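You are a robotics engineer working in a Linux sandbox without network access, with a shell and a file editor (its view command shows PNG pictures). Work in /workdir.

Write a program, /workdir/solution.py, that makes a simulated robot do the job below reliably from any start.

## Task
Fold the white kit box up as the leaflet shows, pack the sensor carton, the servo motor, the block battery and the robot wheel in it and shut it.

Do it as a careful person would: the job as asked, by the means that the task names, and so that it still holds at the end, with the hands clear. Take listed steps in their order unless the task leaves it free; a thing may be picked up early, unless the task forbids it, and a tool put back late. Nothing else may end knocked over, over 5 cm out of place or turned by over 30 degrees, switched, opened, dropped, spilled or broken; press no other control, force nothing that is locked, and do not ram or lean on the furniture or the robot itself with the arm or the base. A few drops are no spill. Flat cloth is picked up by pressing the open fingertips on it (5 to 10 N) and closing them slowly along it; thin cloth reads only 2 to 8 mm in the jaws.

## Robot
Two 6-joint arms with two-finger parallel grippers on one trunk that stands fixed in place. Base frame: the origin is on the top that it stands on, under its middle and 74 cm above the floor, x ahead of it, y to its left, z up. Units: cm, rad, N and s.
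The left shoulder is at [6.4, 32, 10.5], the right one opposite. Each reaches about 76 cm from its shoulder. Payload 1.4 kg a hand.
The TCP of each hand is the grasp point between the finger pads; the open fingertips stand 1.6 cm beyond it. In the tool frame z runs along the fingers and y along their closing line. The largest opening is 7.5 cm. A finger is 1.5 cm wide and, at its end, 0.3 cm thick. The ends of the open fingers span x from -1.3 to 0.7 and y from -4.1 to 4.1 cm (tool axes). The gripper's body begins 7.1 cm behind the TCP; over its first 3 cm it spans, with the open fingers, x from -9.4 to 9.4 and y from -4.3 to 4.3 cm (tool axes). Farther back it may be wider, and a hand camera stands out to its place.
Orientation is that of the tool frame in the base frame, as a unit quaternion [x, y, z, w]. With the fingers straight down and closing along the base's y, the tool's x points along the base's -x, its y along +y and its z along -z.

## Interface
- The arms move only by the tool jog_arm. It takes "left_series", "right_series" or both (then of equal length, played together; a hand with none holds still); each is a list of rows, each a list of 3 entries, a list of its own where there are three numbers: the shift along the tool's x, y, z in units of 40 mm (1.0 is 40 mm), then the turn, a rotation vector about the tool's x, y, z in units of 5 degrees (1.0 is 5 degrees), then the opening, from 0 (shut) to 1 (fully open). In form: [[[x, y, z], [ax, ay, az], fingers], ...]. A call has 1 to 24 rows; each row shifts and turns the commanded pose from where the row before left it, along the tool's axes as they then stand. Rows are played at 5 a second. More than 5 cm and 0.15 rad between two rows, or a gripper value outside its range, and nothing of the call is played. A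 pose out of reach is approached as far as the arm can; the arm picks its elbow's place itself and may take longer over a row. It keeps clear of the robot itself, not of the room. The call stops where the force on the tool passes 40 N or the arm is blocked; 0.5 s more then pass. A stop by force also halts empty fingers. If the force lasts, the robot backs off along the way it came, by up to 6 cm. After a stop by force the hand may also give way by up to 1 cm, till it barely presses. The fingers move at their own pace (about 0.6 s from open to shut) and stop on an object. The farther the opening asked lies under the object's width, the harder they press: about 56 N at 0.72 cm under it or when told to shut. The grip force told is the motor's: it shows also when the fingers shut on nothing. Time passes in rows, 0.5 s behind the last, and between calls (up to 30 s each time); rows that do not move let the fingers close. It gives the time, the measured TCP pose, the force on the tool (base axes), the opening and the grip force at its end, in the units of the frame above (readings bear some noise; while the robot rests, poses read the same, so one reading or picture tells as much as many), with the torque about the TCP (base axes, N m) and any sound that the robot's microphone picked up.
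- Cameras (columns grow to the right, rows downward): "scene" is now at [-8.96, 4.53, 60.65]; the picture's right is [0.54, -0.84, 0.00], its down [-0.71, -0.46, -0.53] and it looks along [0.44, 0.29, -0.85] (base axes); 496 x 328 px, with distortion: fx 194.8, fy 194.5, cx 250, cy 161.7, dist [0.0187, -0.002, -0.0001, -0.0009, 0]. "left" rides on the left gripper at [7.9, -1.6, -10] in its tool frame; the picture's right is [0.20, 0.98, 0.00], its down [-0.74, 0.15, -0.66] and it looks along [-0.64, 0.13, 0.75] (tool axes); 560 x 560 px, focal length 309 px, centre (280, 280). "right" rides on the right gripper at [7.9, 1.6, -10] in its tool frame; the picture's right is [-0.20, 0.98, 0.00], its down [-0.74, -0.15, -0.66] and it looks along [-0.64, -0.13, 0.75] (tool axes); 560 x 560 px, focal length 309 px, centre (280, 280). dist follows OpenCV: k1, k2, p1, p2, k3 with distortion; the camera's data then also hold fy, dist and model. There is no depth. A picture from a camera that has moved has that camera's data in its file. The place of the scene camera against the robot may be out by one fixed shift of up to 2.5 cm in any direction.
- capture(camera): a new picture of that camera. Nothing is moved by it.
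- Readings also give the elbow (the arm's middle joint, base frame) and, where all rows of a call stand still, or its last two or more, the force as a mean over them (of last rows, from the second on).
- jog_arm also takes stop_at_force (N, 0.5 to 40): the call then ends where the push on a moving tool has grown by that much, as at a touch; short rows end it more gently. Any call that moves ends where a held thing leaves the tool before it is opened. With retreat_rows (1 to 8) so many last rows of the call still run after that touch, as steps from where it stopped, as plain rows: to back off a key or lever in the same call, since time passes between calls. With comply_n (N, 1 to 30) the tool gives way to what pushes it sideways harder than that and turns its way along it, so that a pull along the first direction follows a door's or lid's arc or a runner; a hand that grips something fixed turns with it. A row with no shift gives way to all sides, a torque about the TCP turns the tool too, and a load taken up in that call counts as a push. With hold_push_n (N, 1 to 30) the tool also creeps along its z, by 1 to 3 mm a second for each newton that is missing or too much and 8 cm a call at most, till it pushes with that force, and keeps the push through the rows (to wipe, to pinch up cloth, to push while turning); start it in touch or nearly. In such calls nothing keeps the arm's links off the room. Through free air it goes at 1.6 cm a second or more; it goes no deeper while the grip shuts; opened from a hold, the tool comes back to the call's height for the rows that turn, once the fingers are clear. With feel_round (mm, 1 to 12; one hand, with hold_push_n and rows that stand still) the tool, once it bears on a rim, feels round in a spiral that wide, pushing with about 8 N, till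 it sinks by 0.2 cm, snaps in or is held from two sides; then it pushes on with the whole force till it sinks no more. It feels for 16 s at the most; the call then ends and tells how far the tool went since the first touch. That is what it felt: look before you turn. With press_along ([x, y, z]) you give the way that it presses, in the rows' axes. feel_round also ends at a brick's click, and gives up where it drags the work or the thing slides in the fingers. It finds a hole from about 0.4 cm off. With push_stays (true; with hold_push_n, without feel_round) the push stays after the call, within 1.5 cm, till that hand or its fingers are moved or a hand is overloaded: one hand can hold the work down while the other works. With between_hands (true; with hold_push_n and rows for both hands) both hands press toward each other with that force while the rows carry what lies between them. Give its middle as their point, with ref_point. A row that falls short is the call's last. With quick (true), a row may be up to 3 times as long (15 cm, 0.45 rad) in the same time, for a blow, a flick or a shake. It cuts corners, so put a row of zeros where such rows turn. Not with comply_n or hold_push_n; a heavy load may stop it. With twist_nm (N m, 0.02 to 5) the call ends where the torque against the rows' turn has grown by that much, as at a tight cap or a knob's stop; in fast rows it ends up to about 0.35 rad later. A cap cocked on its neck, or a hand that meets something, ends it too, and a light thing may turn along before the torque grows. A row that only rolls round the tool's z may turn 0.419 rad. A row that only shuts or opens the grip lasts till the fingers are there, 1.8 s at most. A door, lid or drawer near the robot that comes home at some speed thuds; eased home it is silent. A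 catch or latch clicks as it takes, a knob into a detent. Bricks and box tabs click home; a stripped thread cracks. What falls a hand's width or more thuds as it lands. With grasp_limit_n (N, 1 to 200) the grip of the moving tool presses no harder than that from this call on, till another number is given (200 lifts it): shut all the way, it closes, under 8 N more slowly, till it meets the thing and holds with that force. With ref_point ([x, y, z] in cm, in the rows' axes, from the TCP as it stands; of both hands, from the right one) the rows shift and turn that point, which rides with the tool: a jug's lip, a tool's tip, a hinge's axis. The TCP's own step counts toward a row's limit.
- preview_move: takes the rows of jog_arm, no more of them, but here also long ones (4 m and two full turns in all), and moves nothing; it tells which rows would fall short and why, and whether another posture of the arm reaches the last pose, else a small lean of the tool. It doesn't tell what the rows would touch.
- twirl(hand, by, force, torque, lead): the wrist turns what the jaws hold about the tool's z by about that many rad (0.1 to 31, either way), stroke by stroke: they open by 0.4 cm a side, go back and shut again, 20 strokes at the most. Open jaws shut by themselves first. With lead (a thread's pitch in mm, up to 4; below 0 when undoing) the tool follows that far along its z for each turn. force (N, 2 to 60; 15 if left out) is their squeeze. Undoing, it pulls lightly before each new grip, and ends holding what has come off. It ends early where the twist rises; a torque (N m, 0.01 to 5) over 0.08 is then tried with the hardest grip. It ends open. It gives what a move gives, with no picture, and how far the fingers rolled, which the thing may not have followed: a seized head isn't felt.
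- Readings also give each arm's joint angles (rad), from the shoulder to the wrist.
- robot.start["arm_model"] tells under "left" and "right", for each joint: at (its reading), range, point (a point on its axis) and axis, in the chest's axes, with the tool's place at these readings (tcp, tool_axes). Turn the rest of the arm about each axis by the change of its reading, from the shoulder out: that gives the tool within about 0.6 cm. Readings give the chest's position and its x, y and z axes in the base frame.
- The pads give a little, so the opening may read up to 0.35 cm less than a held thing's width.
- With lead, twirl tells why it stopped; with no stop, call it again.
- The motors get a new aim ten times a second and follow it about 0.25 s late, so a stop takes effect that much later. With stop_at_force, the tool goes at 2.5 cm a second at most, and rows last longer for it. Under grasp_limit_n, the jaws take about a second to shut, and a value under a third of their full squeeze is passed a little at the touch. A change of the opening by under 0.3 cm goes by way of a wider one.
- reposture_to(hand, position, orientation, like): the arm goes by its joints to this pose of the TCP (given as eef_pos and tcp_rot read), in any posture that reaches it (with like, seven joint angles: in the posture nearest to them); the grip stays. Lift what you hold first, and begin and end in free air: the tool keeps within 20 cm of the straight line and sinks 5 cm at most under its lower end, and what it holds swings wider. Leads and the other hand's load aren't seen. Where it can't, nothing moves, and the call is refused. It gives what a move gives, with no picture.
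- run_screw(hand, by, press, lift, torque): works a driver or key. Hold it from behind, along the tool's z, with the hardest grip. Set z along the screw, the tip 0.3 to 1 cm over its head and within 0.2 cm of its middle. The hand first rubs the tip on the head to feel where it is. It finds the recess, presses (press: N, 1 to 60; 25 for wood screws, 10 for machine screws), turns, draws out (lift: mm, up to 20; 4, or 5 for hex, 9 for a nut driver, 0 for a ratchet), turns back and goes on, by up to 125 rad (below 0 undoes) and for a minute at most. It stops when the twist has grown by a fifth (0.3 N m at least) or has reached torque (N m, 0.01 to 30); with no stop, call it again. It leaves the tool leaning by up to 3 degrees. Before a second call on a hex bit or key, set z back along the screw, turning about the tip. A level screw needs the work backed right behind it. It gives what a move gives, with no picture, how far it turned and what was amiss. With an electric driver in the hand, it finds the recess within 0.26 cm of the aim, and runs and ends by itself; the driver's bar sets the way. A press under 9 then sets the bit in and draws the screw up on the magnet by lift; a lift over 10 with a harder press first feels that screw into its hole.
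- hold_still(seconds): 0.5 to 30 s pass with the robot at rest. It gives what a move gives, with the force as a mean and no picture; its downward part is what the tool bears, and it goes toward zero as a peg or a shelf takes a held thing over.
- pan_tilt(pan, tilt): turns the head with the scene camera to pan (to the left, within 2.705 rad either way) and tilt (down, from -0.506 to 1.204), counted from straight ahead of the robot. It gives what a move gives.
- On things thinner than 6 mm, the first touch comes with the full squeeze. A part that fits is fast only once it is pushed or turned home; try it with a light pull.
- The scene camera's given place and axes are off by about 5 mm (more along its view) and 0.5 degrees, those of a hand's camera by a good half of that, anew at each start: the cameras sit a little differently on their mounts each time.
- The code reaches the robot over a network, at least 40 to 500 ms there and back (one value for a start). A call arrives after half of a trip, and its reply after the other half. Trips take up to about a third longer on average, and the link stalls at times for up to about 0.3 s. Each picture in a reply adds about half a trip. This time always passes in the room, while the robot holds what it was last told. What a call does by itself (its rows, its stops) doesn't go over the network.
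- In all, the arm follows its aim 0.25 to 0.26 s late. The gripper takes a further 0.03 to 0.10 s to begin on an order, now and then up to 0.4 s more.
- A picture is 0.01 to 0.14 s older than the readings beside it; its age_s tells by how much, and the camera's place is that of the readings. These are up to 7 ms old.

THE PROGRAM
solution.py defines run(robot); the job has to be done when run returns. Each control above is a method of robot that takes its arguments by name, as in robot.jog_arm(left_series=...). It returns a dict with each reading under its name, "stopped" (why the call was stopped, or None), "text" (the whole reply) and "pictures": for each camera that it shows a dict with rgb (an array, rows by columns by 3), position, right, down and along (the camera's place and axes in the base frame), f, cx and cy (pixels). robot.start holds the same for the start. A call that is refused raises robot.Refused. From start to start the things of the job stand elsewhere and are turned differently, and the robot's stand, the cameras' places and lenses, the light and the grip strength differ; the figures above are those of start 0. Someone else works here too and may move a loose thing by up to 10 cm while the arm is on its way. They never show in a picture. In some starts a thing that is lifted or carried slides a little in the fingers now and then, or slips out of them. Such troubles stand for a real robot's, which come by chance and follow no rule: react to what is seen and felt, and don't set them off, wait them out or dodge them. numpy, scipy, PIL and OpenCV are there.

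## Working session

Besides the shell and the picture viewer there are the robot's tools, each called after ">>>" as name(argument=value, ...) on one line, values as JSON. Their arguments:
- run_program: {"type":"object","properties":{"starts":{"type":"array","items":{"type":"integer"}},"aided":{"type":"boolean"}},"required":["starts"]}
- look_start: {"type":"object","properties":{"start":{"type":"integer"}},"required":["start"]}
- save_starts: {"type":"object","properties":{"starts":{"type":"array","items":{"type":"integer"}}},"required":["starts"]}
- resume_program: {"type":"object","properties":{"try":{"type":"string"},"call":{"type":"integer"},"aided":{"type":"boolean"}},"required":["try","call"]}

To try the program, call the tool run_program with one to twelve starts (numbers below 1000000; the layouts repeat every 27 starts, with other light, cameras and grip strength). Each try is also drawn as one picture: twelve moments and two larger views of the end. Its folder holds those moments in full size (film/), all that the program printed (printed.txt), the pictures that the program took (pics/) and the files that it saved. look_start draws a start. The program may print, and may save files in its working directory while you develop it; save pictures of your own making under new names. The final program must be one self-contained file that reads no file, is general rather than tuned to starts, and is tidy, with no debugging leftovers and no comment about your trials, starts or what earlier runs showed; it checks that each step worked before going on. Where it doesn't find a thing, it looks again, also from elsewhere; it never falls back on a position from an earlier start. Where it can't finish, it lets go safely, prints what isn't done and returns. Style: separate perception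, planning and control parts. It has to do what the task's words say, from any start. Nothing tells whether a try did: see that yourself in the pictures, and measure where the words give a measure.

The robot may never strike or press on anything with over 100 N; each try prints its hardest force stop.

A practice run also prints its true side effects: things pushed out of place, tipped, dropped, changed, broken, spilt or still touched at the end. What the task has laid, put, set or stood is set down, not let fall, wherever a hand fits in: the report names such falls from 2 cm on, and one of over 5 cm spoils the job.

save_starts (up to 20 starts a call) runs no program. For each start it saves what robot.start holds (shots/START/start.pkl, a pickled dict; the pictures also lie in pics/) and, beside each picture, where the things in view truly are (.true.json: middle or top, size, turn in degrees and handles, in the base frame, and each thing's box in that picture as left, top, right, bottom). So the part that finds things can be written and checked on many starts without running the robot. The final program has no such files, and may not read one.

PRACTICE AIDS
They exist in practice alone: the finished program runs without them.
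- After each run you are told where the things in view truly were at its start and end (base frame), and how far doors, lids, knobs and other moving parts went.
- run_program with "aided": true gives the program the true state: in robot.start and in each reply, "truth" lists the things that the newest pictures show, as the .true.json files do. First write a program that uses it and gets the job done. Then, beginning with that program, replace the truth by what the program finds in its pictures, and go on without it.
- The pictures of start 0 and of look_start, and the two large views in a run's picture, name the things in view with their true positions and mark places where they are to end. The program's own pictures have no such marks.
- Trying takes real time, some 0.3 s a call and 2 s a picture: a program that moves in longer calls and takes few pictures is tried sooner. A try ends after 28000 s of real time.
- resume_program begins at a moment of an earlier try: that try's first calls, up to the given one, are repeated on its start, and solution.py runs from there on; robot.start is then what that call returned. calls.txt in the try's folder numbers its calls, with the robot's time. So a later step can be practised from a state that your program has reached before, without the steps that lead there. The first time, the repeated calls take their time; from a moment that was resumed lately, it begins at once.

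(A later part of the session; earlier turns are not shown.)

```bash
cd /workdir; cat src/c_zplanner.py
```

```text
class Planner:
    """Chooses the hand and the way to do a fold, and where the other hand holds the box down meanwhile."""

    ENOUGH, LEAST, MOST_LAG = 1.5, 0.3, 12.0

    def __init__(self, estimate, room):
        self.estimate, self.room, self.rng = estimate, room, np.random.default_rng(0)
        self.lenience = 0.0
        self.forgive()

    def forgive(self):
        self.misgivings, self.bad_holds = collections.Counter(), []

    def distrust(self, task, hand, option, amount):
        """Makes a way that has not worked less likely to be chosen again."""
        self.misgivings[type(task), task.name, hand, str(option)] += amount

    def reach(self, hand, tcp, axes, force):
        """For tool poses in the box frame: the joints' true angles, their aims under the load, and their margin."""
        heading = self.estimate.heading
        tcp, axes = self.estimate.origin + tcp @ heading.T, heading @ axes
        (q, margin), read = inverse(hand, tcp, axes), self.estimate.joints_for(hand, tcp, axes)
        points, joint_axes, _, _ = arm_chain(hand, q)
        torques = np.stack([(np.cross(a, tcp - c) * (force @ heading.T)).sum(-1) for c, a in zip(points, joint_axes)], -1)
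        give = torques / 100 / JOINT_STIFFNESS
        slack = np.min([read - JOINT_MIN, JOINT_MAX - read, read + give - JOINT_MIN, JOINT_MAX - read - give], (0, -1))
        lag = np.linalg.norm(forward(hand, q + give)[0] - tcp, axis=-1)
        return np.stack([q, read + give]), np.min([10 * margin + 0.5, 10 * slack, self.MOST_LAG - lag], 0)

    def space(self, hand, q, opening, panels, skip):
        """The room that the arm has at these angles and aims, and the balls that it then fills."""
        centres, radii = arm_balls(hand, q, opening)
        return np.min([self.room.fixed_clearance(centres[0, :, BLADE_BALLS:], radii[BLADE_BALLS:]),
                       body_clearance(hand, centres, radii).min(0),
                       self.room.box_clearance(centres[0, :, skip:], radii[skip:], panels)], 0), centres, radii

    def ways(self, task):
        """The ways in which a hand can follow one of a task's paths, best first: worth, hand, option, balls."""
        paths = task.paths
        if not paths:
            return []
        stops, ends = [stop for *_, path in paths for stop in path], np.cumsum([len(path) for *_, path in paths])
        tcp, axes, opening, force = (np.array([getattr(stop, key) for stop in stops]) for key in ('tcp', 'axes', 'opening', 'force'))
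        panels, found = raised_panels([task.still]), []
        for hand in task.hands:
            q, margin = self.reach(hand, tcp, axes, force)
            for (cost, option, _), a, b in zip(paths, np.r_[0, ends], ends):
                if margin[a:b].min() > self.LEAST:
                    gaps, centres, radii = self.space(hand, q[:, a:b], opening[a:b], panels, task.touching)
                    safety = min(margin[a:b].min(), gaps.min() + task.slack, self.ENOUGH)
                    balls = np.vstack(centres[:, ::2]), radii
                    if safety > self.LEAST and (task.hold_on or mutual_clearance(balls, PARKED_BALLS[OTHER[hand]]).min() > ARMS_APART):
                        found.append((safety - cost - self.misgivings[type(task), task.name, hand, str(option)], hand, option, balls))
        return sorted(found, key=lambda way: -way[0])

    def holds(self, hand, task):
        """All ways for a hand to hold the box down for a task, best first: worth, places, axes, points and balls."""
        places, axes, points, cost = (np.concatenate(parts) for parts in zip(*map(hold_options, task.hold_on)))
        tcp = places - np.einsum('nij,nj->ni', axes, points)
        q, margin = self.reach(hand, tcp, axes, -task.hold_force * Z)
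        for by in hovers(places)[:-1]:
            hover, room = self.reach(hand, tcp + by, axes, 0 * Z)
            margin = np.minimum(margin, room)
            if places[0, 2] > 1:
                margin = np.minimum(margin, body_clearance(hand, *arm_balls(hand, hover[0], 0.0)))
        ok = np.flatnonzero((margin > self.LEAST) & (self.room.table_margin(self.estimate.origin + places @ self.estimate.heading.T) > 2.5))
        gaps, centres, radii = self.space(hand, q[:, ok], 0.0, raised_panels(task.states, task.hold_clears), 0)
        safety = np.min([margin[ok], gaps, centres[0, :, TIP_BALLS:BLADE_BALLS, 2].min(1) - 0.7], 0)
        cost = cost + np.maximum(q[0, :, 0] - 1.7, 0) + sum(np.linalg.norm(places - place, axis=1) < 2.5 for arm, place in self.bad_holds if arm == hand)
        worth = np.minimum(safety, self.ENOUGH) - cost[ok] - 0.03 * np.linalg.norm(places[ok] - task.near, axis=1)
        order = [i for i in np.argsort(-worth) if safety[i] > self.LEAST]
        balls = np.concatenate(centres[:, order, BLADE_BALLS:-1], 1), np.tile(radii[BLADE_BALLS:-1], 2)
        return worth[order], places[ok][order], axes[ok][order], points[ok][order], balls

    def with_holder(self, ways, task):
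        """The best of these ways together with a place for the other hand."""
        best, holds = (-np.inf, None), {}
        for worth, hand, option, (centres, radii) in ways:
            if OTHER[hand] not in holds:
                holds[OTHER[hand]] = self.holds(OTHER[hand], task)
            value, places, axes, points, (held, sizes) = holds[OTHER[hand]]
            swept = centres[:, BLADE_BALLS:-1].reshape(-1, 3), np.tile(radii[BLADE_BALLS:-1], len(centres))
            hopeful = np.flatnonzero(worth + value > best[0] + 0.05)
            thick, heavy = swept[1] > 3, sizes > 3
            coarse = mutual_clearance((held[hopeful][:, heavy], sizes[heavy]), (swept[0][thick][::3], swept[1][thick][::3]))
            for chunk in np.array_split(hopeful[coarse > ARMS_APART], max(1, (coarse > ARMS_APART).sum() // 30)):
                if not len(chunk) or worth + value[chunk[0]] < best[0] + 0.05:
                    break
                gap = mutual_clearance((held[chunk], sizes), swept) - ARMS_APART
                total = np.where(gap > 0, worth + value[chunk] + np.minimum(gap / 1.5 - self.ENOUGH, 0), -np.inf)
                i = chunk[total.argmax()]
                if total.max() > best[0]:
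                    best = total.max(), (hand, option, Stop(places[i], axes[i], 0.0, points[i], -task.hold_force * Z))
        return best

    def choose(self, task):
        """The worth of the best way to do a task, and that way: hand, option and the other hand's hold."""
        if any(self.room.table_margin(self.estimate.origin + self.estimate.heading @ point) < 1.5 for point in task.backed):
            return -np.inf, None
        ways = self.ways(task)
        if task.sequel:
            sequels = [task.sequel(*way[1:3]) for way in ways]
            worths = {key: self.choose(sequel)[0] for key, sequel in {sequel.key: sequel for sequel in sequels}.items()}
            ways = sorted(((way[0] + min(worths[sequel.key] - 2, 0) / 2, *way[1:]) for way, sequel in zip(ways, sequels)
                           if np.isfinite(worths[sequel.key])), key=lambda way: -way[0])
        if task.hold_on:
            return self.with_holder(ways, task)
        return (ways[0][0], (*ways[0][1:3], None)) if ways else (-np.inf, None)

    def grips(self, hand, part, others):
        """The ways in which a hand can take a part up from among others, each with a cost."""
        found, solids, panels = [], [Solid(other.corners()) for other in others], raised_panels([self.estimate.angles])
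        for option in itertools.product(range(0, 360, 30 if part.round else 90), (0, -15, 15, -30, 30)):
            grip = part.grip(*option).seen_from(part.place, part.axes)
            q = self.estimate.joints_for(hand, grip.tcp + np.outer((0, 3, Pack.HEIGHT), Z), np.array([grip.axes] * 3))
            centres, radii = arm_balls(hand, q, grip.opening)
            reach = 10 * min(inverse(hand, grip.tcp + Pack.HEIGHT * Z, grip.axes)[1], np.minimum(q - JOINT_MIN, JOINT_MAX - q).min())
            room = min(self.room.fixed_clearance(centres[:, BLADE_BALLS:], radii[BLADE_BALLS:]).min(), body_clearance(hand, centres, radii).min(),
                       self.room.box_clearance(centres, radii, panels).min(),
                       mutual_clearance((centres, radii), PARKED_BALLS[OTHER[hand]]).min() - ARMS_APART)
            gap = min([(solid.distance(centres) - radii).min() for solid in solids] + [1])
            if min(reach, room) > self.LEAST:
                found.append((abs(option[1]) / 40 + max(1 - reach, 0) + 1.5 * max(0.5 - gap, 0), option))
        return found

    def outlooks(self, hand, focus, distances, other, count=3000):
        """Random free postures in which a hand's camera has this point in view above the fingers."""
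        rng = np.random.default_rng(self.rng.integers(1 << 30))
        R = turn(Z, rng.uniform(0, 2 * np.pi, count)) @ turn(Y, rng.uniform(0, 1, count) + np.pi) @ turn(Z, rng.uniform(0, 2 * np.pi, count))
        ray = unit(np.c_[rng.uniform(-0.45, 0.45, count), rng.uniform(-0.55, -0.3, count), np.ones(count)]) @ CAMERA_AXES[hand].T
        p = focus - np.einsum('nij,nj->ni', R, CAMERA_PLACE[hand] + rng.uniform(*distances, (count, 1)) * ray)
        q = self.estimate.joints_for(hand, p, R)
        steep = np.einsum('nj,nj->n', R[:, 2], ray) < -0.65
        ok = np.flatnonzero((inverse(hand, p, R)[1] > 0.05) & (np.minimum(q - JOINT_MIN, JOINT_MAX - q).min(1) > 0.1) & steep)
        ok = ok[self.room.clearance(hand, q[ok], 4.0, other, raised_panels([self.estimate.angles])) > 2.5]
        return q[ok], p[ok], R[ok]

    def calibration_postures(self, hand, other, count=5):
        """Low postures with the box in view that tell the most about an arm's errors."""
        estimate = self.estimate
        q = self.rng.uniform([-1.4, -0.6, 0.9, -0.3, 0.6, -1.9], [1.5, 1.0, 2.5, 1.45, 2.5, 1.9], (120000, 6))
        p, R = forward(hand, q)
        eyes = p + R @ CAMERA_PLACE[hand]
        x, y, z = np.einsum('nij,ni->jn', R @ CAMERA_AXES[hand], estimate.origin - eyes)
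        in_view = (abs(x) < 0.3 * z) & (abs(y + 0.4 * z) < 0.2 * z) & (np.linalg.norm(estimate.origin - eyes, axis=1) < 32)
        ok = np.flatnonzero(in_view & (abs(p[:, 2] - 10) < 4) & (R[:, 2, 2] < -0.6) & (abs(p[:, 0] - 23) < 15))[:400]
        ok = ok[self.room.clearance(hand, q[ok], FULL_OPENING, other, []) > 2.9][:150]
        observations = [estimate.observation(hand, q[i], eyes[i]) for i in ok]
        at_tips = np.vstack([np.zeros(39)] + [estimate.observation(hand, q[i], p[i])[:3] for i in ok])
        P, noise, chosen = estimate.covariance, 2 * np.diag(estimate.PICTURE_SPREAD ** 2), []
        for _ in range(min(count, len(ok))):
            after = [P - P @ H.T @ np.linalg.solve(H @ P @ H.T + noise, H @ P) for H in observations]
            best = np.argmin(np.tensordot(after, at_tips.T @ at_tips))
            P = after[best]
            chosen.append(q[ok[best]])
        return sorted(chosen, key=lambda q: q[5])

    def overlook(self, hand, place, now, other, elsewhere=False):
        """A posture from which the hand's camera looks steeply down on this place, or None."""
        q, p, R = self.outlooks(hand, place, (23, 30), other)
        steepness = unit(p + R @ CAMERA_PLACE[hand] - place)[:, 2]
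        effort = np.linalg.norm(q - now, axis=1)
        return q[(effort / 10 - 3 * steepness + 3 * elsewhere * (effort < 0.8)).argmin()] if len(q) else None

    def viewpoint(self, hand, hinges, now, other, elsewhere=False):
        """A posture, not far from the present one, from which the box and these hinges show well."""
        placed, estimate = fold(self.estimate.angles), self.estimate
        focus = np.mean([PANELS[name].outline.mean(0) @ placed[name][0][:, :2].T + placed[name][1] for name in hinges] or [-3 * X], 0)
        q, p, R = self.outlooks(hand, estimate.origin + estimate.heading @ (0.75 * focus), (22, 30), other)
        effort = np.linalg.norm((q - now) * [1.5, 1.5, 1.2, 1, 1, 0.5], axis=1)
        costs = {}
        for i in np.argsort(effort + 9 * elsewhere * (effort < 0.7))[:320 if elsewhere else 120:4]:
            view = View.planned(hand, p[i], R[i])
            hide_own_hand(view, p[i], R[i], 0.0)
            hide_robot(view, [other])
            doubt, points = estimate.doubt_after(view, hand, q[i], hinges)
            costs[i] = doubt + 300 / (points + 1) + effort[i] / 4
        return q[min(costs, key=costs.get)] if costs else None

    def worth_at(self, tasks, pose=None):
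        """How well each of these tasks goes with the box where it is, or at this pose, up to the first that does not go."""
        estimate = copy.copy(self.estimate)
        estimate.x = np.r_[estimate.x[:36], estimate.x[36:] if pose is None else pose]
        planner, worths = copy.copy(self), []
        planner.estimate, planner.room = estimate, copy.copy(self.room)
        planner.room.estimate = estimate
        if pose is not None:
            planner.forgive()
        for task in tasks:
            worth = planner.choose(task)[0] - self.ENOUGH * bool(task.hold_on)
            if worth < task.least_worth - self.lenience:
                break
            worths.append(worth)
        return worths


class Moves:
    """The poses on the table to which the box can be slid from where it is, and the ways there."""

    AXES = np.arange(12, 39, 2), np.arange(-34, 35, 2), np.radians(np.arange(0, 360, 10))
    SWEET_SPOT = np.array([26, 0])

    def __init__(self, estimate, room):
        self.room, self.now, self.poses = room, estimate.x[36:].copy(), np.stack(np.meshgrid(*self.AXES, indexing='ij'), -1).reshape(-1, 3)
        placed = fold(estimate.angles)
        rim = np.vstack([np.linspace(panel.outline, np.roll(panel.outline, 1, 0), 4)[1:].reshape(-1, 2) @ placed[name][0][:, :2].T + placed[name][1]
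                         for name, panel in PANELS.items()])
        rim = rim[np.unique((rim / [2, 2, 6]).round(), axis=0, return_index=True)[1]]
        things, feet = (gaps.min(-1) for gaps in room.card_room(self.placed(rim)))
        self.footing = room.table_margin(self.placed(PANELS['bottom'].outline @ np.eye(2, 3))).min(-1)
        self.free = (things > 2) & (feet > 0.5) & (self.footing > 1)
        toll = 1 + 15 * np.maximum(2 - things, 0) + 2 * np.maximum(1.5 - feet, 0) + 2 * np.maximum(-1 - self.footing, 0)
        toll += np.maximum(np.hypot(self.poses[:, 0] - 24, self.poses[:, 1] / 2.2) - 9, 0) / 2
        index = np.arange(len(self.poses)).reshape([len(axis) for axis in self.AXES])
        links = []
        for step in itertools.product((-1, 0, 1), repeat=3):
            a, b = index.ravel(), np.roll(index, step, (0, 1, 2)).ravel()
            length = self.apart(self.poses[a], self.poses[b])
            links.append(np.c_[length * (toll[a] + toll[b]) / 2, a, b][length < 5])
        cost, a, b = np.vstack(links).T
        self.cost, self.before = dijkstra(coo_matrix((cost, (a.astype(int), b.astype(int)))), return_predecessors=True,
                                          indices=self.apart(self.poses, self.now).argmin())

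    @staticmethod
    def apart(a, b):
        return np.hypot(np.linalg.norm((a - b)[..., :2], axis=-1), 24 * np.sin((a - b)[..., 2] / 2))

    def placed(self, points):
        return points @ np.swapaxes(turn(Z, self.poses[:, 2]), 1, 2) + (self.poses * [1, 1, 0])[:, None]

    def promising(self, tasks):
        """Well spread poses, those first that bring the work between the arms at the least effort."""
        work = self.placed(np.mean([task.near for task in tasks], 0)[None])[:, 0, :2]
        facing = turn(Z, self.poses[:, 2]) @ np.mean([task.facing for task in tasks], 0)
        cost = np.linalg.norm((work - self.SWEET_SPOT) / [4, 8], axis=1) - 2 * facing[:, 0] + self.cost / 60
        cost -= 2 * tasks[0].crosswise * np.minimum(abs(np.sin(self.poses[:, 2])), 0.85)
        backed = [point for task in tasks for point in task.backed]
        cost[~self.free | (self.room.table_margin(self.placed(np.array([0 * X] + backed))).min(1) < 2.5)] = np.inf
        while np.isfinite(cost.min()):
            best = cost.argmin()
            yield best
            distance = self.apart(self.poses, self.poses[best])
            cost += np.where(distance < 3, np.inf, 1.5 * np.exp(-(distance / 7) ** 2))

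    def way_to(self, goal):
        """The poses on the way to a goal, in the box's present frame."""
        nodes = [goal]
        while self.before[nodes[-1]] >= 0:
            nodes.append(self.before[nodes[-1]])
        way = np.vstack([self.now, self.poses[nodes[-2::-1] or [goal]]]) - self.now
        way[:, 2] = np.unwrap(way[:, 2])
        way[1:-1] = (way[:-2] + way[1:-1] + way[2:]) / 3
        return way[1:] @ turn(Z, self.now[2])
```

```bash
cd /workdir; cat tools/lib.py; cat tools/scan.py | head -30; cat src/a_geometry.py | sed -n 130,234p
```

```text
import os; os.environ["OMP_NUM_THREADS"]=os.environ["OPENBLAS_NUM_THREADS"]="1"
import glob,pickle
_src=''.join(open(f).read() for f in sorted(glob.glob('/workdir/src/[a-e]_*.py'))+['/workdir/dev/harness.py']); open('/tmp/libsrc.py','w').write(_src)
exec(compile(_src,'/tmp/libsrc.py','exec'))
def load(run):
    d=glob.glob('/workdir/runs/%s'%run)[0]; return pickle.load(open(d+'/log.pkl','rb')),pickle.load(open(d+'/states.pkl','rb'))
def estimate_at(states,call):
    E=Estimate(); c=[l for l in states['looks'] if l[0]>=call] or states['looks'][-1:]; vars(E).update(pickle.loads(c[0][2])); return E
def show(log,states,calls):
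    for i in calls:
        n,k,r=log[i]
        if 'time' not in r: print(i,n,k); continue
        E=estimate_at(states,i); o=''
        for h in HANDS:
            if h+'_series' not in k and n=='jog_arm' and not r['stopped']: continue
            q=inverse(h,np.array(r[h+'_eef_pos']),Rotation.from_quat(r[h+'_tcp_rot']).as_matrix())[0]; p,R=E.true_pose(h,q)
            o+=' %s n%d tip%s F%s w%.2f g%.0f'%(h[0],len(k.get(h+'_series',[])),((p+R@fingertip(0,0)-E.origin)@E.heading).round(2),(np.array(r[h+'_ft_force'])@E.heading).round(0),r[h+'_gripper_width'],r[h+'_gripper_force'])
        print(i,n[:3],'t%.1f'%r['time'],o,r.get('heard') or '',(r['stopped'] or '')[:200])
import sys; sys.path.insert(0,'/workdir/tools')
from lib import *
from mont import mont
RUNS=sorted(glob.glob('/workdir/runs/044_*'))+['/workdir/runs/041_start%d'%s for s in (3,4,5,6,10,12,22,23)]
def scans(run,n=7):
    log=pickle.load(open(run+'/log.pkl','rb')); out=[]; T={}
    for name,k,r in log:
        if name not in('start','pan_tilt','capture'): break
        for t in r.get('truth',[]): T[t['name']]=t
        if 'left_eef_pos' in r: rd=r
        if name!='start' and 'scene' in r.get('pictures',{}):
            v=View(r['pictures']['scene'])
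            for h in HANDS:
                q=inverse(h,np.array(rd[h+'_eef_pos']),Rotation.from_quat(rd[h+'_tcp_rot']).as_matrix())[0]; v.hide_balls(*arm_balls(h,q,7.5))
            out.append(v)
    return out,T
    points, axes, _, _ = arm_chain(hand, q)
    return np.array([np.r_[np.cross(a, at - p), a] for p, a in zip(points, axes)]).T


def within_limits(hand, q):
    """Joint angles inside their ranges that keep the fingertips where these angles have them."""
    low, high = JOINT_MIN + 0.02, JOINT_MAX - 0.02
    if ((q >= low) & (q <= high)).all():
        return q
    p, R = forward(hand, q)
    target = p + R @ fingertip(0, 0)
    for _ in range(6):
        q = np.clip(q, low, high)
        p, R = forward(hand, q)
        J = jacobian(hand, q, target)[:3] * ((q > low) & (q < high))
        q = q + J.T @ np.linalg.solve(J @ J.T + 4 * np.eye(3), target - p - R @ fingertip(0, 0))
    return np.clip(q, low, high)


def fingertip(finger, opening):
    """The end of a finger (+1 or -1; 0 for the point between them) in the tool frame."""
    return np.array([0.1, finger * opening / 2, TIP_Z])


# Cross-sections of a finger from its tip back: z, x of the back edge, and its thickness.
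FINGER_SECTIONS = ((1.6, -0.5, 0.22), (-1.45, -3.8, 0.62), (-3.3, -6.3, 1.45), (-4.4, -9.2, 1.9), (-7.1, -9.4, 2.7))
FINGER_FRONT = 0.7


class Panel:
    """A rigid piece of the blank: its outline lying flat, its hinge and the edges that are cut."""

    def __init__(self, parent, pivot, axis, outline, cuts):
        self.parent, self.outline = parent, np.array(outline, float)
        self.pivot, self.axis = np.array([*pivot, CARD / 2]), np.array([*axis, 0.0])
        ends = np.roll(self.outline, -1, 0)
        normals = unit((ends - self.outline) @ [[0, -1], [1, 0]])
        self.normals = normals * np.sign(((self.outline - self.outline.mean(0)) * normals).sum(1))[:, None]
        self.cuts = [(self.outline[i], ends[i], self.normals[i]) for i in cuts]


CARD = 0.3
HALF_WIDTH, HALF_LENGTH, WALL = 8.15, 6.66, 4.69


def blank_panels():
    def both(half):
        return half + [(u, -v) for u, v in half[::-1]]

    panels = {
        'bottom': Panel(None, (0, 0), (0, 0), both([(6.66, 8.15), (-6.66, 8.15)]), ()),
        'front wall': Panel('bottom', (6.66, 0), (0, -1), both([(11.35, 8.27), (7.2, 8.27), (6.66, 8.15)]), (0, 4)),
        'wall top': Panel('front wall', (11.35, 0), (0, -1), both([(12.03, 7.85), (11.35, 7.88)]), ()),
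        'inner wall': Panel('wall top', (12.03, 0), (0, -1), both([(16.4, 7.55), (12.03, 7.85)]), (0, 2)),
        'back wall': Panel('bottom', (-6.66, 0), (0, 1), both([(-6.66, 8.14), (-11.38, 8.14)]), (0, 2)),
        'lid': Panel('back wall', (-11.38, 0), (0, 1), both([(-11.38, 7.72), (-23.63, 7.72)]), ()),
        'flap': Panel('lid', (-23.63, 0), (0, 1), both([(-23.63, 7.17), (-27.48, 6.08)]), (0, 1, 2)),
    }
    panels['inner wall'].cuts.append((np.array([16.4, -2.75]), np.array([16.4, 2.75]), X[:2]))
    for s in (1, -1):
        m = np.array([1, s])
        panels['side', s] = Panel('bottom', m * (0, 8.15), (s, 0),
                                  m * [(6.33, 8.15), (6.33, 12.84), (-6.33, 12.84), (-6.33, 8.15)], (1,))
        panels['front ear', s] = Panel(('side', s), m * (6.33, 10), (0, -1), m * [
            (6.33, 8.47), (12.24, 8.47), (12.24, 11.62), (10.25, 12.64), (6.33, 12.64)], range(4))
        panels['back ear', s] = Panel(('side', s), m * (-6.33, 10), (0, 1), m * [
            (-6.33, 8.48), (-11.78, 8.48), (-11.78, 11.62), (-9.78, 12.65), (-6.33, 12.65)], range(4))
        panels['wing', s] = Panel('lid', m * (-17, 7.72), (s, 0), m * [
            (-12.1, 7.72), (-12.2, 8.45), (-12.75, 9.25), (-13.6, 10.0), (-14.8, 10.8), (-16.35, 11.55),
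            (-21.45, 11.53), (-22.85, 7.72)], range(7))
        panels['inner wall'].cuts.append((m * (16.72, 2.9), m * (16.72, 6.05), X[:2]))
        panels['bottom'].cuts += [(m * (5.76, 2.58), m * (5.76, 6.32), X[:2]), (m * (6.24, 2.58), m * (6.24, 6.32), -X[:2])]
    return panels


PANELS = blank_panels()
HINGES = [name for name in PANELS if name != 'bottom']
WALLS = ('side', 1), ('side', -1)
FRONT_PARTS = 'front wall', 'wall top', 'inner wall'
FRONT_EARS, BACK_EARS = ((('front ear', 1), ('front ear', -1)), (('back ear', 1), ('back ear', -1)))
LID_EDGES = ('wing', 1), ('wing', -1), 'flap'
LID_PARTS = 'back wall', 'lid', *LID_EDGES

# The parts to pack: their length, width and height, and their place in the box. The wheel is round.
PARTS = {'sensor carton': ((5.4, 3.6, 1.8), (2.0, -3.2)), 'servo motor': ((5.4, 4.1, 2.0), (-2.8, -3.2)),
         'block battery': ((4.6, 2.6, 1.7), (2.3, 3.2)), 'robot wheel': ((4.8, 4.8, 1.8), (-2.5, 3.2))}


@functools.lru_cache(maxsize=4096)
def bent(name, angle):
    panel = PANELS[name]
    R = turn(panel.axis, np.radians(angle))
    return R, panel.pivot - R @ panel.pivot


def placement(name, angles):
    """The rotation and the shift that take a panel from the flat blank to its place in the box frame."""
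    if name == 'bottom':
        return np.eye(3), np.zeros(3)
    (R, t), (S, u) = placement(PANELS[name].parent, angles), bent(name, float(angles.get(name, 0)))
    return R @ S, t + R @ u


def fold(angles):
    return {name: placement(name, angles) for name in PANELS}
```

```bash
cd /workdir; sed -n 1,175p src/b_track.py
```

```text
# ======================================================================================================
# Perception
# ======================================================================================================

class View:
    """A picture with its camera."""

    def __init__(self, picture):
        self.rgb = np.asarray(picture['rgb'])
        self.position = np.array(picture['position'], float)
        self.axes = Rotation.from_matrix(np.column_stack([picture[k] for k in ('right', 'down', 'along')])).as_matrix()
        self.focal = np.array([picture['f'], picture.get('fy', picture['f'])])
        self.centre = np.array([picture['cx'], picture['cy']])
        self.radial = np.array(picture.get('dist', [0, 0]), float)[:2]
        self.size = np.array(self.rgb.shape[1::-1])
        self.hidden = np.zeros(self.rgb.shape[:2], np.uint8)

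    @classmethod
    def planned(cls, hand, p, R):
        """What a hand's camera would take with the TCP at this pose."""
        right, down, along = (R @ CAMERA_AXES[hand]).T
        return cls(dict(rgb=np.empty((560, 560, 0)), position=p + R @ CAMERA_PLACE[hand], right=right, down=down, along=along, f=309, cx=280, cy=280))

    def pixels(self, local):
        """Where points given in the camera's axes show."""
        xy = local[..., :2] / np.maximum(local[..., 2:], 0.5)
        r2 = np.minimum((xy ** 2).sum(-1, keepdims=True), 4)
        return xy * (1 + self.radial[0] * r2 + self.radial[1] * r2 ** 2) * self.focal + self.centre

    def project(self, points):
        return self.pixels((points - self.position) @ self.axes)

    def hide(self, points):
        """Marks the convex hull of these points as hidden by the robot."""
        if ((points - self.position) @ self.axes[:, 2]).min() > 0.5:
            hull = cv2.convexHull(np.clip(self.project(points), -5000, 5000).astype(np.int32))
            cv2.fillConvexPoly(self.hidden, hull, 1)
            cv2.polylines(self.hidden, [hull], True, 1, int(self.size[0] / 40))

    def hide_balls(self, centres, radii):
        local = (centres - self.position) @ self.axes
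        for pixel, (x, y, z), radius in zip(self.pixels(local), local, radii):
            if z > 1 and np.hypot(x, y) < 1.6 * z + radius:
                size = (radius + 0.7) * self.focal[0] * np.sqrt(x * x + y * y + z * z) / z ** 2
                cv2.circle(self.hidden, tuple(int(c) for c in pixel), int(size), 1, -1)

    def sees(self, pixels):
        inside = ((pixels > 3) & (pixels < self.size - 4)).all(-1)
        return inside & (nearest(self.hidden, pixels) == 0)


def sample(image, pixels):
    return map_coordinates(image, [pixels[..., 1], pixels[..., 0]], order=1, mode='nearest')


def nearest(image, pixels):
    i = np.clip(pixels + 0.5, 0, np.array(image.shape[1::-1]) - 1).astype(int)
    return image[i[..., 1], i[..., 0]]


def log_colours(view, blur):
    return cv2.GaussianBlur(np.log(view.rgb.astype(np.float32) + 8), (0, 0), blur)


def edge_samples(spacing=0.35):
    """Points along all cut edges of the flat blank: panel index, place, and outward direction."""
    rows = []
    for i, panel in enumerate(PANELS.values()):
        for a, b, normal in panel.cuts:
            n = int(np.linalg.norm(b - a) / spacing)
            rows += [(i, *(a + (b - a) * (k + 0.5) / n), CARD / 2, *normal, 0) for k in range(n)]
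    rows = np.array(rows)
    return rows[:, 0].astype(int), rows[:, 1:4], rows[:, 4:]


EDGE_PANEL, EDGE_POINT, EDGE_OUTWARD = edge_samples()
CREASES = [(name, PANELS[name].pivot + np.outer(np.arange(-7.2, 7.3, 0.45), Y)) for name in ('wall top', 'inner wall', 'lid', 'flap')]


def covered(points, eye, placed):
    """Which points of the box frame lie behind a panel, seen from the eye."""
    result = np.zeros(len(points), bool)
    for name, (R, t) in placed.items():
        panel, start, end = PANELS[name], (eye - t) @ R, (points - t) @ R
        ray = end - start
        for height in (0, CARD):
            share = (height - start[2]) / np.where(abs(ray[:, 2]) < 1e-9, 1e-9, ray[:, 2])
            hit = start[:2] + share[:, None] * ray[:, :2]
            within = (hit @ panel.normals.T - (panel.outline * panel.normals).sum(1) < 0.05).all(1)
            result |= within & (share > 0) & ((1 - share) * np.linalg.norm(ray, axis=1) > 0.15) & \
                ((abs(end[:, 2] - CARD / 2) > CARD / 2 + 0.01) | (height == CARD * (start[2] > 0)))
    return result


def cut_faces(view, eye, axes, middle, outward):
    """Where the brown faces of cut edges show in the picture, and how well, from 0 to 1."""
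    local = (middle - eye) @ axes
    pixels, width = view.pixels(local), CARD * view.focal[0] * (unit(eye - middle) * outward).sum(-1) / np.maximum(local[..., 2], 4)
    return pixels, np.clip(width / 1.5 - 0.3, 0, 1) * view.sees(pixels) * (local[..., 2] > 4)


def brown_lines(view):
    """A picture of the cut edges, which show as thin lines darker and browner than what lies beside them."""
    colours, kernel = log_colours(view, 0.9), np.ones((11, 11), np.uint8)
    darker = cv2.morphologyEx(colours[..., 2], cv2.MORPH_BLACKHAT, kernel)
    browner = cv2.morphologyEx(cv2.GaussianBlur(colours[..., 0] - colours[..., 2], (0, 0), 0.8), cv2.MORPH_TOPHAT, kernel)
    return np.clip(np.minimum(darker / 0.3, browner / 0.13) - 0.15, 0, 1) * (view.hidden == 0)


def crease_outlines(eye, placed):
    """Where bent creases outline the card: panel indices, points, the ways out, and the ways along."""
    rows = []
    for (name, points), side in itertools.product(CREASES, (1, -1)):
        R, t = placed[name]
        if R[2, 2] < 0.99:
            points = points @ R.T + t
            rows.append(np.c_[[list(PANELS).index(name)] * len(points), points, side * unit(np.cross(points - eye, Y))])
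    rows = np.vstack(rows + [np.zeros((0, 7))])
    points, ways = rows[:, 1:4], rows[:, 4:]
    inside, outside = np.split(covered(np.vstack([points + gap * ways + 3 * unit(points - eye) for gap in (-0.4, 0.3)]), eye, placed), 2)
    keep = inside & ~outside
    return rows[keep, 0].astype(int), (points + CARD / 2 * ways)[keep], ways[keep], np.tile(Y, (keep.sum(), 1))


class Edges:
    """The edges of the card as a camera at this pose in the box frame should show them."""

    def __init__(self, view, eye, axes, angles):
        placed = fold(angles)
        R = np.array([placed[name][0] for name in PANELS])[EDGE_PANEL]
        t = np.array([placed[name][1] for name in PANELS])[EDGE_PANEL]
        middle = np.einsum('nij,nj->ni', R, EDGE_POINT) + t
        outward = np.einsum('nij,nj->ni', R, EDGE_OUTWARD)
        toward = unit(eye - middle)
        facing = (toward * R[:, :, 2]).sum(1)
        points = middle + R[:, :, 2] * np.sign(facing)[:, None] * CARD / 2
        cut_shows = (toward * outward).sum(1) > 0.15
        cuts = (EDGE_PANEL, points, outward, np.cross(R[:, :, 2], outward),
                cut_shows | ((R[:, 2, 2] > 0.95) & (middle[:, 2] < 1)), *cut_faces(view, eye, axes, middle, outward))
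        creases = crease_outlines(eye, placed)
        creases += tuple(np.zeros((len(creases[0]), *values.shape[1:]), values.dtype) for values in cuts[4:])
        shows = ((abs(facing) > 0.12) | cut_shows) & ~covered(points, eye, placed)
        rows = [np.concatenate([a[shows], b]) for a, b in zip(cuts, creases)]
        local = (rows[1] - eye) @ axes
        keep = view.sees(view.pixels(local)) & (local[:, 2] > 4)
        self.panel, self.points, outward, along, self.darkens, self.cut_pixels, self.cut = (values[keep] for values in rows)
        self.placed, self.view, self.axes, self.local = placed, view, axes, local[keep]
        self.pixels = view.pixels(self.local)
        normals = unit(self.shift(along)) @ [[0, 1], [-1, 0]]
        self.normals = normals * np.sign((self.shift(outward) * normals).sum(1))[:, None]
        self.weight = np.maximum(self.cut, np.where(self.darkens, 0.4, 0.25))

    def shift(self, motion):
        """How the edges move in the picture as their points move like this in the box frame."""
        return (self.view.pixels(self.local + 1e-3 * motion @ self.axes) - self.pixels) / 1e-3

    def shifts(self, eye, hinges):
        """Picture motion for a shift and a turn of the camera and for each of these hinges."""
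        motions = [-np.broadcast_to(a, self.points.shape) for a in (X, Y, Z)]
        motions += [np.cross(self.points - eye, a) for a in (X, Y, Z)]
        for name in hinges:
            R, t = self.placed[name]
            moved = np.isin(self.panel, CARRIED[name])[:, None]
            motions.append(moved * np.cross(R @ PANELS[name].axis, self.points - R @ PANELS[name].pivot - t) * np.pi / 180)
        return np.stack([self.shift(m) for m in motions], -1)


def carried_by(name):
    return [list(PANELS).index(name)] + [i for k, p in PANELS.items() if p.parent == name for i in carried_by(k)]


CARRIED = {name: carried_by(name) for name in HINGES}
```

```bash
cd /workdir; cat > /tmp/t4.py <<'EOF'
import sys; sys.path.insert(0,'/workdir/tools')
from scan import *
from PIL import Image
log,st=load('043_start5')
ims=[]
caps=[i for i,(n,k,r) in enumerate(log) if n=='capture' and i>500]
print(caps)
for i in (573,592):
    r=log[i][2]; h=log[i][1]['camera']; v=View(r['pictures'][h]); m=np.zeros_like(v.rgb)
    for n,c in zip(PARTS,[(255,128,0),(0,0,255),(255,0,0),(255,255,0)]): m[coloured(v,n)]=c
    ims.append(np.hstack([v.rgb,m]))
Image.fromarray(np.vstack(ims)).save('/tmp/a.png')
EOF
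python3 /tmp/t4.py
```

```text
[502, 504, 509, 511, 520, 528, 530, 532, 541, 549, 551, 553, 562, 568, 570, 573, 582, 590, 592, 595, 605, 608, 617, 619, 623, 642, 644, 648, 651, 654, 657, 660, 663, 665]
```

View /tmp/a.png

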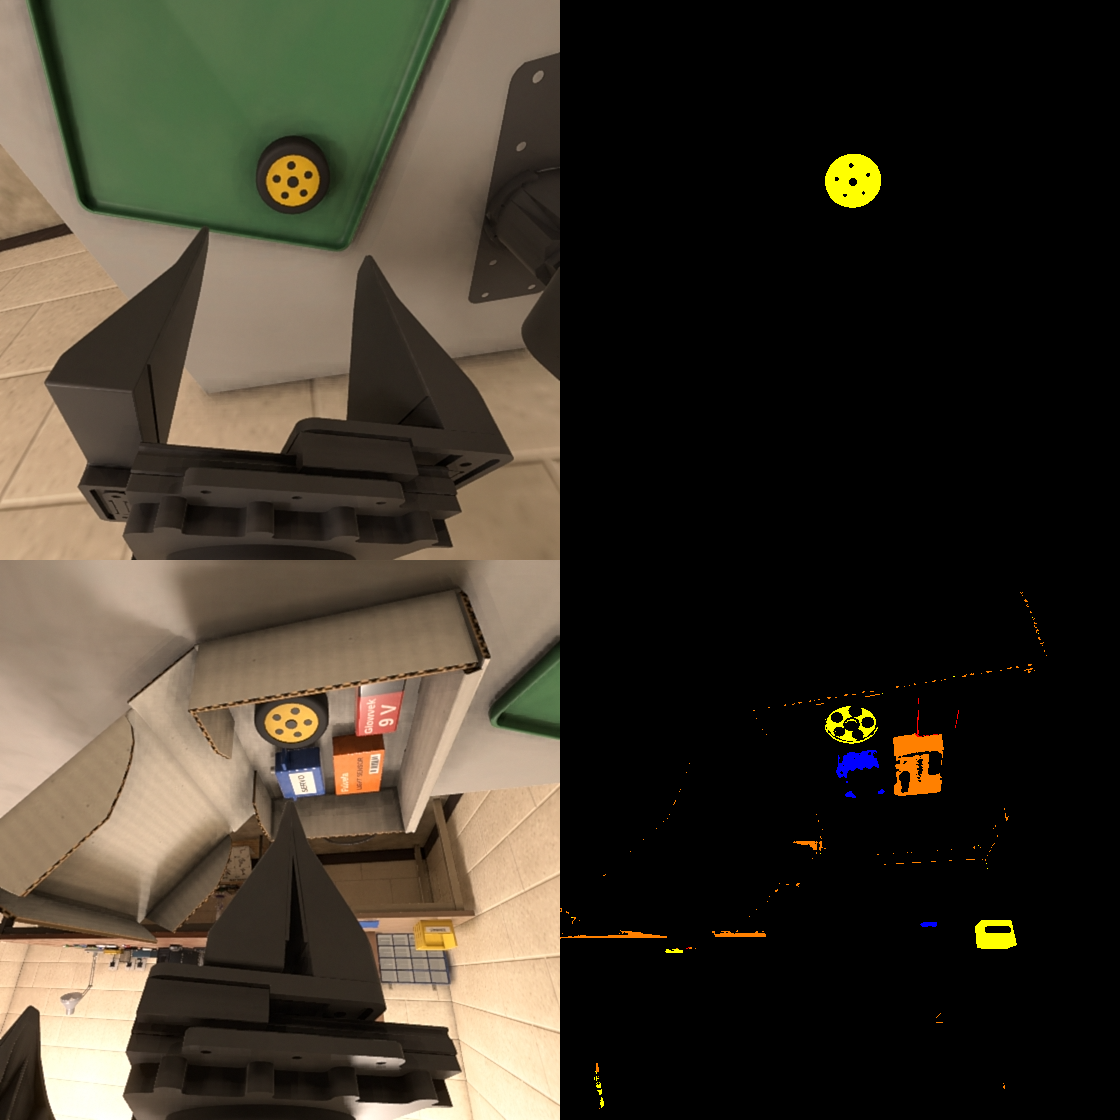

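```bash
cd /workdir; cat > /tmp/t4.py <<'EOF'
import sys; sys.path.insert(0,'/workdir/tools')
from scan import *
log,st=load('043_start5')
def hsv(view):
    rgb = cv2.GaussianBlur(view.rgb.astype(np.float32), (0, 0), 0.6) + 3
    plain = rgb[(rgb[..., 1] < 1.1 * rgb[..., 0]) & (rgb[..., 1] > 45) & (rgb[..., 0] < 250)]
    cast = plain / plain[:, 1:2]
    cast = np.median(cast[cast[:, 2] >= np.percentile(cast[:, 2], 60)], 0)
    return cv2.cvtColor((rgb / cast).astype(np.float32), cv2.COLOR_RGB2HSV),cast
for i in (511,530,532,551,570,590,592,595):
    r=log[i][2]; h=log[i][1]['camera']; v=View(r['pictures'][h]); H,c=hsv(v); o='%d %s'%(i,c.round(2))
    for t in r['truth']:
        if t['name'] in PARTS:
            k=[k for k in t if 'box' in k or 'pix' in k]
            b=t[k[0]]; b=b.get(h) if isinstance(b,dict) else b
            if b is None: continue
            l,tp,rr,bt=map(int,b); x=H[max(tp-8,0):bt+8,max(l-8,0):rr+8].reshape(-1,3); m,re=HUES[t['name']]; d=(x[:,0]-m+180)%360-180; x=x[(abs(d)<25)&(x[:,1]>.25)]; d=(x[:,0]-m+180)%360-180
            if len(x): o+=' | %s n%d h%s s%s'%(t['name'][:3],len(x),np.percentile(d,(15,50,85)).round(),np.percentile(x[:,1],(15,50,85)).round(2))
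    print(o)
print(r['truth'][0])
EOF
python3 /tmp/t4.py
```

```text
Traceback (most recent call last):
  File "/tmp/t4.py", line 15, in <module>
    b=t[k[0]]; b=b.get(h) if isinstance(b,dict) else b
        ~^^^
IndexError: list index out of range
```

```bash
cd /workdir; python3 - <<'EOF'
s=open('/tmp/t4.py').read()
a=s.index("            k=[k for"); b=s.index("; m,re=HUES")
s=s[:a]+"""            E=estimate_at(st,i); rd=[x[2] for x in log[:i] if 'left_eef_pos' in x[2]][-1]; v2=View(r['pictures'][h]); E.correct(v2,h,inverse(h,np.array(rd[h+'_eef_pos']),Rotation.from_quat(rd[h+'_tcp_rot']).as_matrix())[0])
            P=v2.project(np.array(t['centre'])+block((6,6,1))); l,tp=P.min(0).astype(int); rr,bt=P.max(0).astype(int); x=H[max(tp,0):max(bt,0),max(l,0):max(rr,0)].reshape(-1,3)"""+s[b:]
open('/tmp/t4.py','w').write(s)
EOF
python3 /tmp/t4.py
```

```text
511 [1.14 1.   0.86] | sen n5813 h[1. 4. 5.] s[0.66 0.79 0.81] | ser n1361 h[-1.  2.  2.] s[0.58 0.7  0.71] | blo n4500 h[4. 6. 8.] s[0.45 0.69 0.73] | rob n2182 h[-8. -2. -2.] s[0.69 0.78 0.83]
530 [1.13 1.   0.87] | sen n2468 h[-2.  0.  2.] s[0.43 0.63 0.72] | ser n867 h[-6.  1.  3.] s[0.49 0.61 0.71]
532 [1.13 1.   0.87] | ser n3987 h[-5.  2.  3.] s[0.54 0.65 0.71] | blo n2861 h[ 7.  9. 13.] s[0.44 0.69 0.73] | rob n907 h[-7. -3. -1.] s[0.5  0.7  0.79]
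551 [1.14 1.   0.87] | sen n900 h[-4. -2. -1.] s[0.32 0.62 0.71] | ser n1333 h[4. 5. 8.] s[0.35 0.45 0.55]
570 [1.14 1.   0.87] | sen n3954 h[0. 4. 6.] s[0.52 0.82 0.86] | ser n1710 h[2. 3. 5.] s[0.4  0.63 0.68] | blo n1347 h[2. 5. 6.] s[0.35 0.65 0.79]Traceback (most recent call last):
  File "/tmp/t4.py", line 14, in <module>
    E=estimate_at(st,i); rd=[x[2] for x in log[:i] if 'left_eef_pos' in x[2]][-1]; v2=View(r['pictures'][h]); E.correct(v2,h,inverse(h,np.array(rd[h+'_eef_pos']),Rotation.from_quat(rd[h+'_tcp_rot']).as_matrix())[0])
                                                                                                                                                ~~^^^^^^^^^^^^^^
KeyError: 'scene_eef_pos'
```

```bash
cd /workdir; sed -i 's/(511,530,532,551,570,590,592,595)/(553,573,592,595,605,608,617,619,623)/; s/; v=View(r\[.pictures.\]\[h\]); H,c=hsv(v)/\n    if h=="scene": continue\n    v=View(r["pictures"][h]); H,c=hsv(v)/' /tmp/t4.py; python3 /tmp/t4.py
```

```text
553 [1.13 1.   0.87] | blo n2358 h[ 4.  6. 15.] s[0.52 0.71 0.79] | rob n1414 h[-6. -2. -1.] s[0.63 0.73 0.8 ]
573 [1.14 1.   0.87] | rob n2447 h[-6. -1. -1.] s[0.65 0.75 0.8 ]
592 [1.14 1.   0.86] | sen n2826 h[-1.  1.  4.] s[0.46 0.56 0.75] | ser n1691 h[4. 5. 7.] s[0.37 0.49 0.54] | blo n1978 h[-2.  3. 24.] s[0.33 0.45 0.75] | rob n2320 h[-15.  -4.  -1.] s[0.34 0.47 0.53]
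595 [1.15 1.   0.86] | sen n3440 h[-4. -1.  1.] s[0.43 0.64 0.75] | ser n2880 h[4. 5. 8.] s[0.34 0.53 0.62] | blo n3834 h[ 4.  6. 23.] s[0.36 0.64 0.72] | rob n2912 h[-10.  -2.  -2.] s[0.5  0.65 0.69]
605 [1.15 1.   0.87] | sen n2817 h[-2.  3.  4.] s[0.57 0.76 0.85] | ser n1517 h[2. 3. 5.] s[0.44 0.61 0.68] | blo n2218 h[ 6.  7. 23.] s[0.37 0.71 0.77] | rob n2118 h[-15.  -1.  -1.] s[0.4  0.68 0.8 ]
608 [1.15 1.   0.87] | sen n11372 h[-1.  1.  3.] s[0.49 0.68 0.81] | ser n4180 h[3. 4. 7.] s[0.3  0.4  0.56] | blo n2384 h[ 4.  7. 19.] s[0.4  0.56 0.65] | rob n3352 h[-20.  -4.  -3.] s[0.29 0.52 0.62]
617 [1.15 1.   0.87] | sen n5343 h[1. 4. 5.] s[0.59 0.85 0.89] | ser n2123 h[2. 2. 4.] s[0.48 0.69 0.71] | blo n1912 h[ 4.  5. 10.] s[0.38 0.66 0.73] | rob n2219 h[-20.  -3.  -2.] s[0.4  0.64 0.72]
623 [1.13 1.   0.87] | sen n2066 h[-11.   1.   4.] s[0.38 0.68 0.81] | ser n200 h[ 4.  8. 17.] s[0.32 0.42 0.57] | blo n726 h[ 5.  8. 17.] s[0.35 0.5  0.63] | rob n3 h[-23. -19. -18.] s[0.26 0.28 0.55]
{'name': 'white kit box', 'centre': [19.9, -9.4, 0.2], 'size': [16.3, 13.3, 0.3], 'yaw': -51.0, 'tilt': 0, 'foot_top_z': [0.0, 0.3]}
```

```bash
cd /workdir; cat tools/ed.py; python3 - <<'EOF'
import sys; sys.path.insert(0,'tools')
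from ed import *
sub('src/b_zscene.py',"HUES = {'sensor carton': (23, 11), 'servo motor': (220, 30), 'block battery': (358, 13), 'robot wheel': (48, 12), 'tray': (130, 45)}",
"""
# Each thing's hue, how far it may be off, and its least saturation.
COLOURS = {'sensor carton': (23, 9, 0.43), 'servo motor': (222, 25, 0.33), 'block battery': (0, 12, 0.33), 'robot wheel': (47, 11, 0.38),
           'tray': (130, 45, 0.25)}""")
sub('src/b_zscene.py',"middle, reach = HUES[name]","middle, reach, least = COLOURS[name]")
sub('src/b_zscene.py',"(saturation > (0.25 if name == 'tray' else 0.5))","(saturation > least)")
EOF
sed -i 's/for i in (511,532,553,573,592)/for i in (511,530,532,551,553,570,573,592,595,605,608,617)/' /tmp/t3.py; python3 /tmp/t3.py
cat > /tmp/t5.py <<'EOF'
import sys; sys.path.insert(0,'/workdir/tools')
from scan import *
for run in RUNS:
    views,T=scans(run); ed=table_edges(views); o=run[-9:]
    for n in PARTS:
        p=spot_part(views,n,ed); o+=' | '+('-' if p is None else '%s'%((p-T[n]['centre'])[:2].round(1) if n in T else '?'))
    print(o)
EOF
python3 /tmp/t5.py
```

```text
def sub(path, old, new, count=1):
    s = open(path).read(); assert old in s, (path, old[:60]); open(path, 'w').write(s.replace(old, new, count))
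def cut(path, start, end, new):
    s = open(path).read(); a = s.index(start); b = s.index(end, a) if end else len(s); open(path, 'w').write(s[:a] + new + s[b:])
511 | 0.94 [-0.4  0.4] 2 | - | 0.88 [-1.9  0. ] -88 | 0.88 [-0.4 -0. ] 23 1.4s
530 | 0.74 [ 0.1 -0.2] -179 | - | - | - 0.8s
532 | - | 0.95 [-0.2  0.6] 1 | 0.67 [-0.1  0.3] 1 | 0.78 [-0.9  0.1] 79 1.5s
551 | 0.17 [-1.4  0.2] 174 | 0.58 [0.3 0.3] 3 | - | - 1.1s
553 | - | - | 0.82 [-0.2  0.4] 3 | 0.85 [-0.6 -0.1] 77 1.1s
570 | 0.96 [0.2 0.4] -179 | 0.89 [0.3 0.2] 1 | 0.94 [0.1 0.2] 2 | - 1.4s
573 | - | - | - | 0.89 [-0.6  0.1] 34 0.8s
592 | 0.83 [0.1 0.4] -179 | 0.65 [0.1 0.4] -2 | 0.37 [2.9 0.9] -169 | 0.94 [-0.   0.3] 122 1.7s
595 | 0.63 [-0.4  0.6] 0 | 0.87 [0.3 1.1] 178 | 0.78 [0.3 0.1] -0 | 0.98 [-0.   0.6] 93 1.8s
605 | 0.97 [ 0.3 -0. ] -178 | 0.86 [ 0.3 -0.1] -1 | 0.83 [0.2 0.3] 0 | 0.96 [ 0.4 -0.1] 54 1.7s
608 | 0.95 [0.2 0.1] 1 | 0.25 [-0.7  0.2] 105 | 0.62 [0.3 0.2] 3 | 0.98 [-0.   0.3] 78 1.9s
617 | 0.97 [0.2 0.1] 180 | 0.92 [0.2 0.3] 1 | 0.96 [-0.4  1.1] -178 | 0.93 [0.1 0.2] 91 1.8s
4_start27 | - | [-3.1 -1. ] | [-1.9 -0.4] | -
4_start28 | [-0.4 -2.3] | [ 0.3 -1.9] | [-0.7 -1.7] | [-0.4 -1.9]
4_start29 | [-0.7 -1.3] | [-1.1 -2.1] | [-0.9 -1.7] | [-1.  -1.1]
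4_start34 | [-1.6  1.3] | [-2.2  1.4] | [-2.   1.1] | [-1.1  0.5]
4_start35 | [-1.4 -0.2] | [-1.1 -0.2] | [-1.5 -0.1] | [-0.8  0. ]
4_start36 | [-1.7 -0.3] | [-1.6 -0.2] | [-1.5 -0.3] | [-1.7 -0.1]
4_start38 | [-0.2  0.3] | [-0.4  0.6] | [0.2 0.3] | [0.  0.4]
4_start40 | [ 1.5 -2.7] | - | [-0.1 -1.1] | [-0.2 -0.6]
4_start42 | [-1.6 -1.2] | [-1.5 -1.9] | [-1.3 -1. ] | [-1.3 -0.9]
4_start46 | [0.7 1.4] | [0.4 1.6] | [0.6 1.4] | [0.5 1. ]
4_start48 | [-0.9 -0.5] | [-0.6 -0.9] | [-1.  -0.7] | [-0.6 -0.7]
4_start52 | [-1.2  0.1] | [-1.4 -0.1] | [-1.5  0.1] | [-1.1 -0.2]
41_start3 | [-0.5  1.1] | [-1.   0.5] | [-0.1  1. ] | [-0.5  0.9]
41_start4 | [-1.5 -1.2] | [-2.2 -1.4] | [-2.4 -1.1] | [-0.8 -1. ]
41_start5 | [-1.7  0.4] | [-1.7 -0.1] | [-1.1  0.5] | [-0.5  0.6]
41_start6 | [-0.9  0.1] | [-1.3 -0.3] | [-0.7  0.6] | [-0.6  0.4]
1_start10 | [-0.7 -0.2] | [-0.8  0. ] | [-1.  0.] | [-0.3 -0.1]
1_start12 | [-0.7 -1.4] | [-1.5 -1.1] | [-0.7 -1.2] | [ 0.1 -1.3]
1_start22 | [-0.6 -0.7] | [-1.4 -0.8] | [-1.4 -0.5] | [-0.3 -0.4]
1_start23 | [0.  0.5] | [-0.6  0.5] | [-0.2  0.5] | [-0.5  0.4]
```

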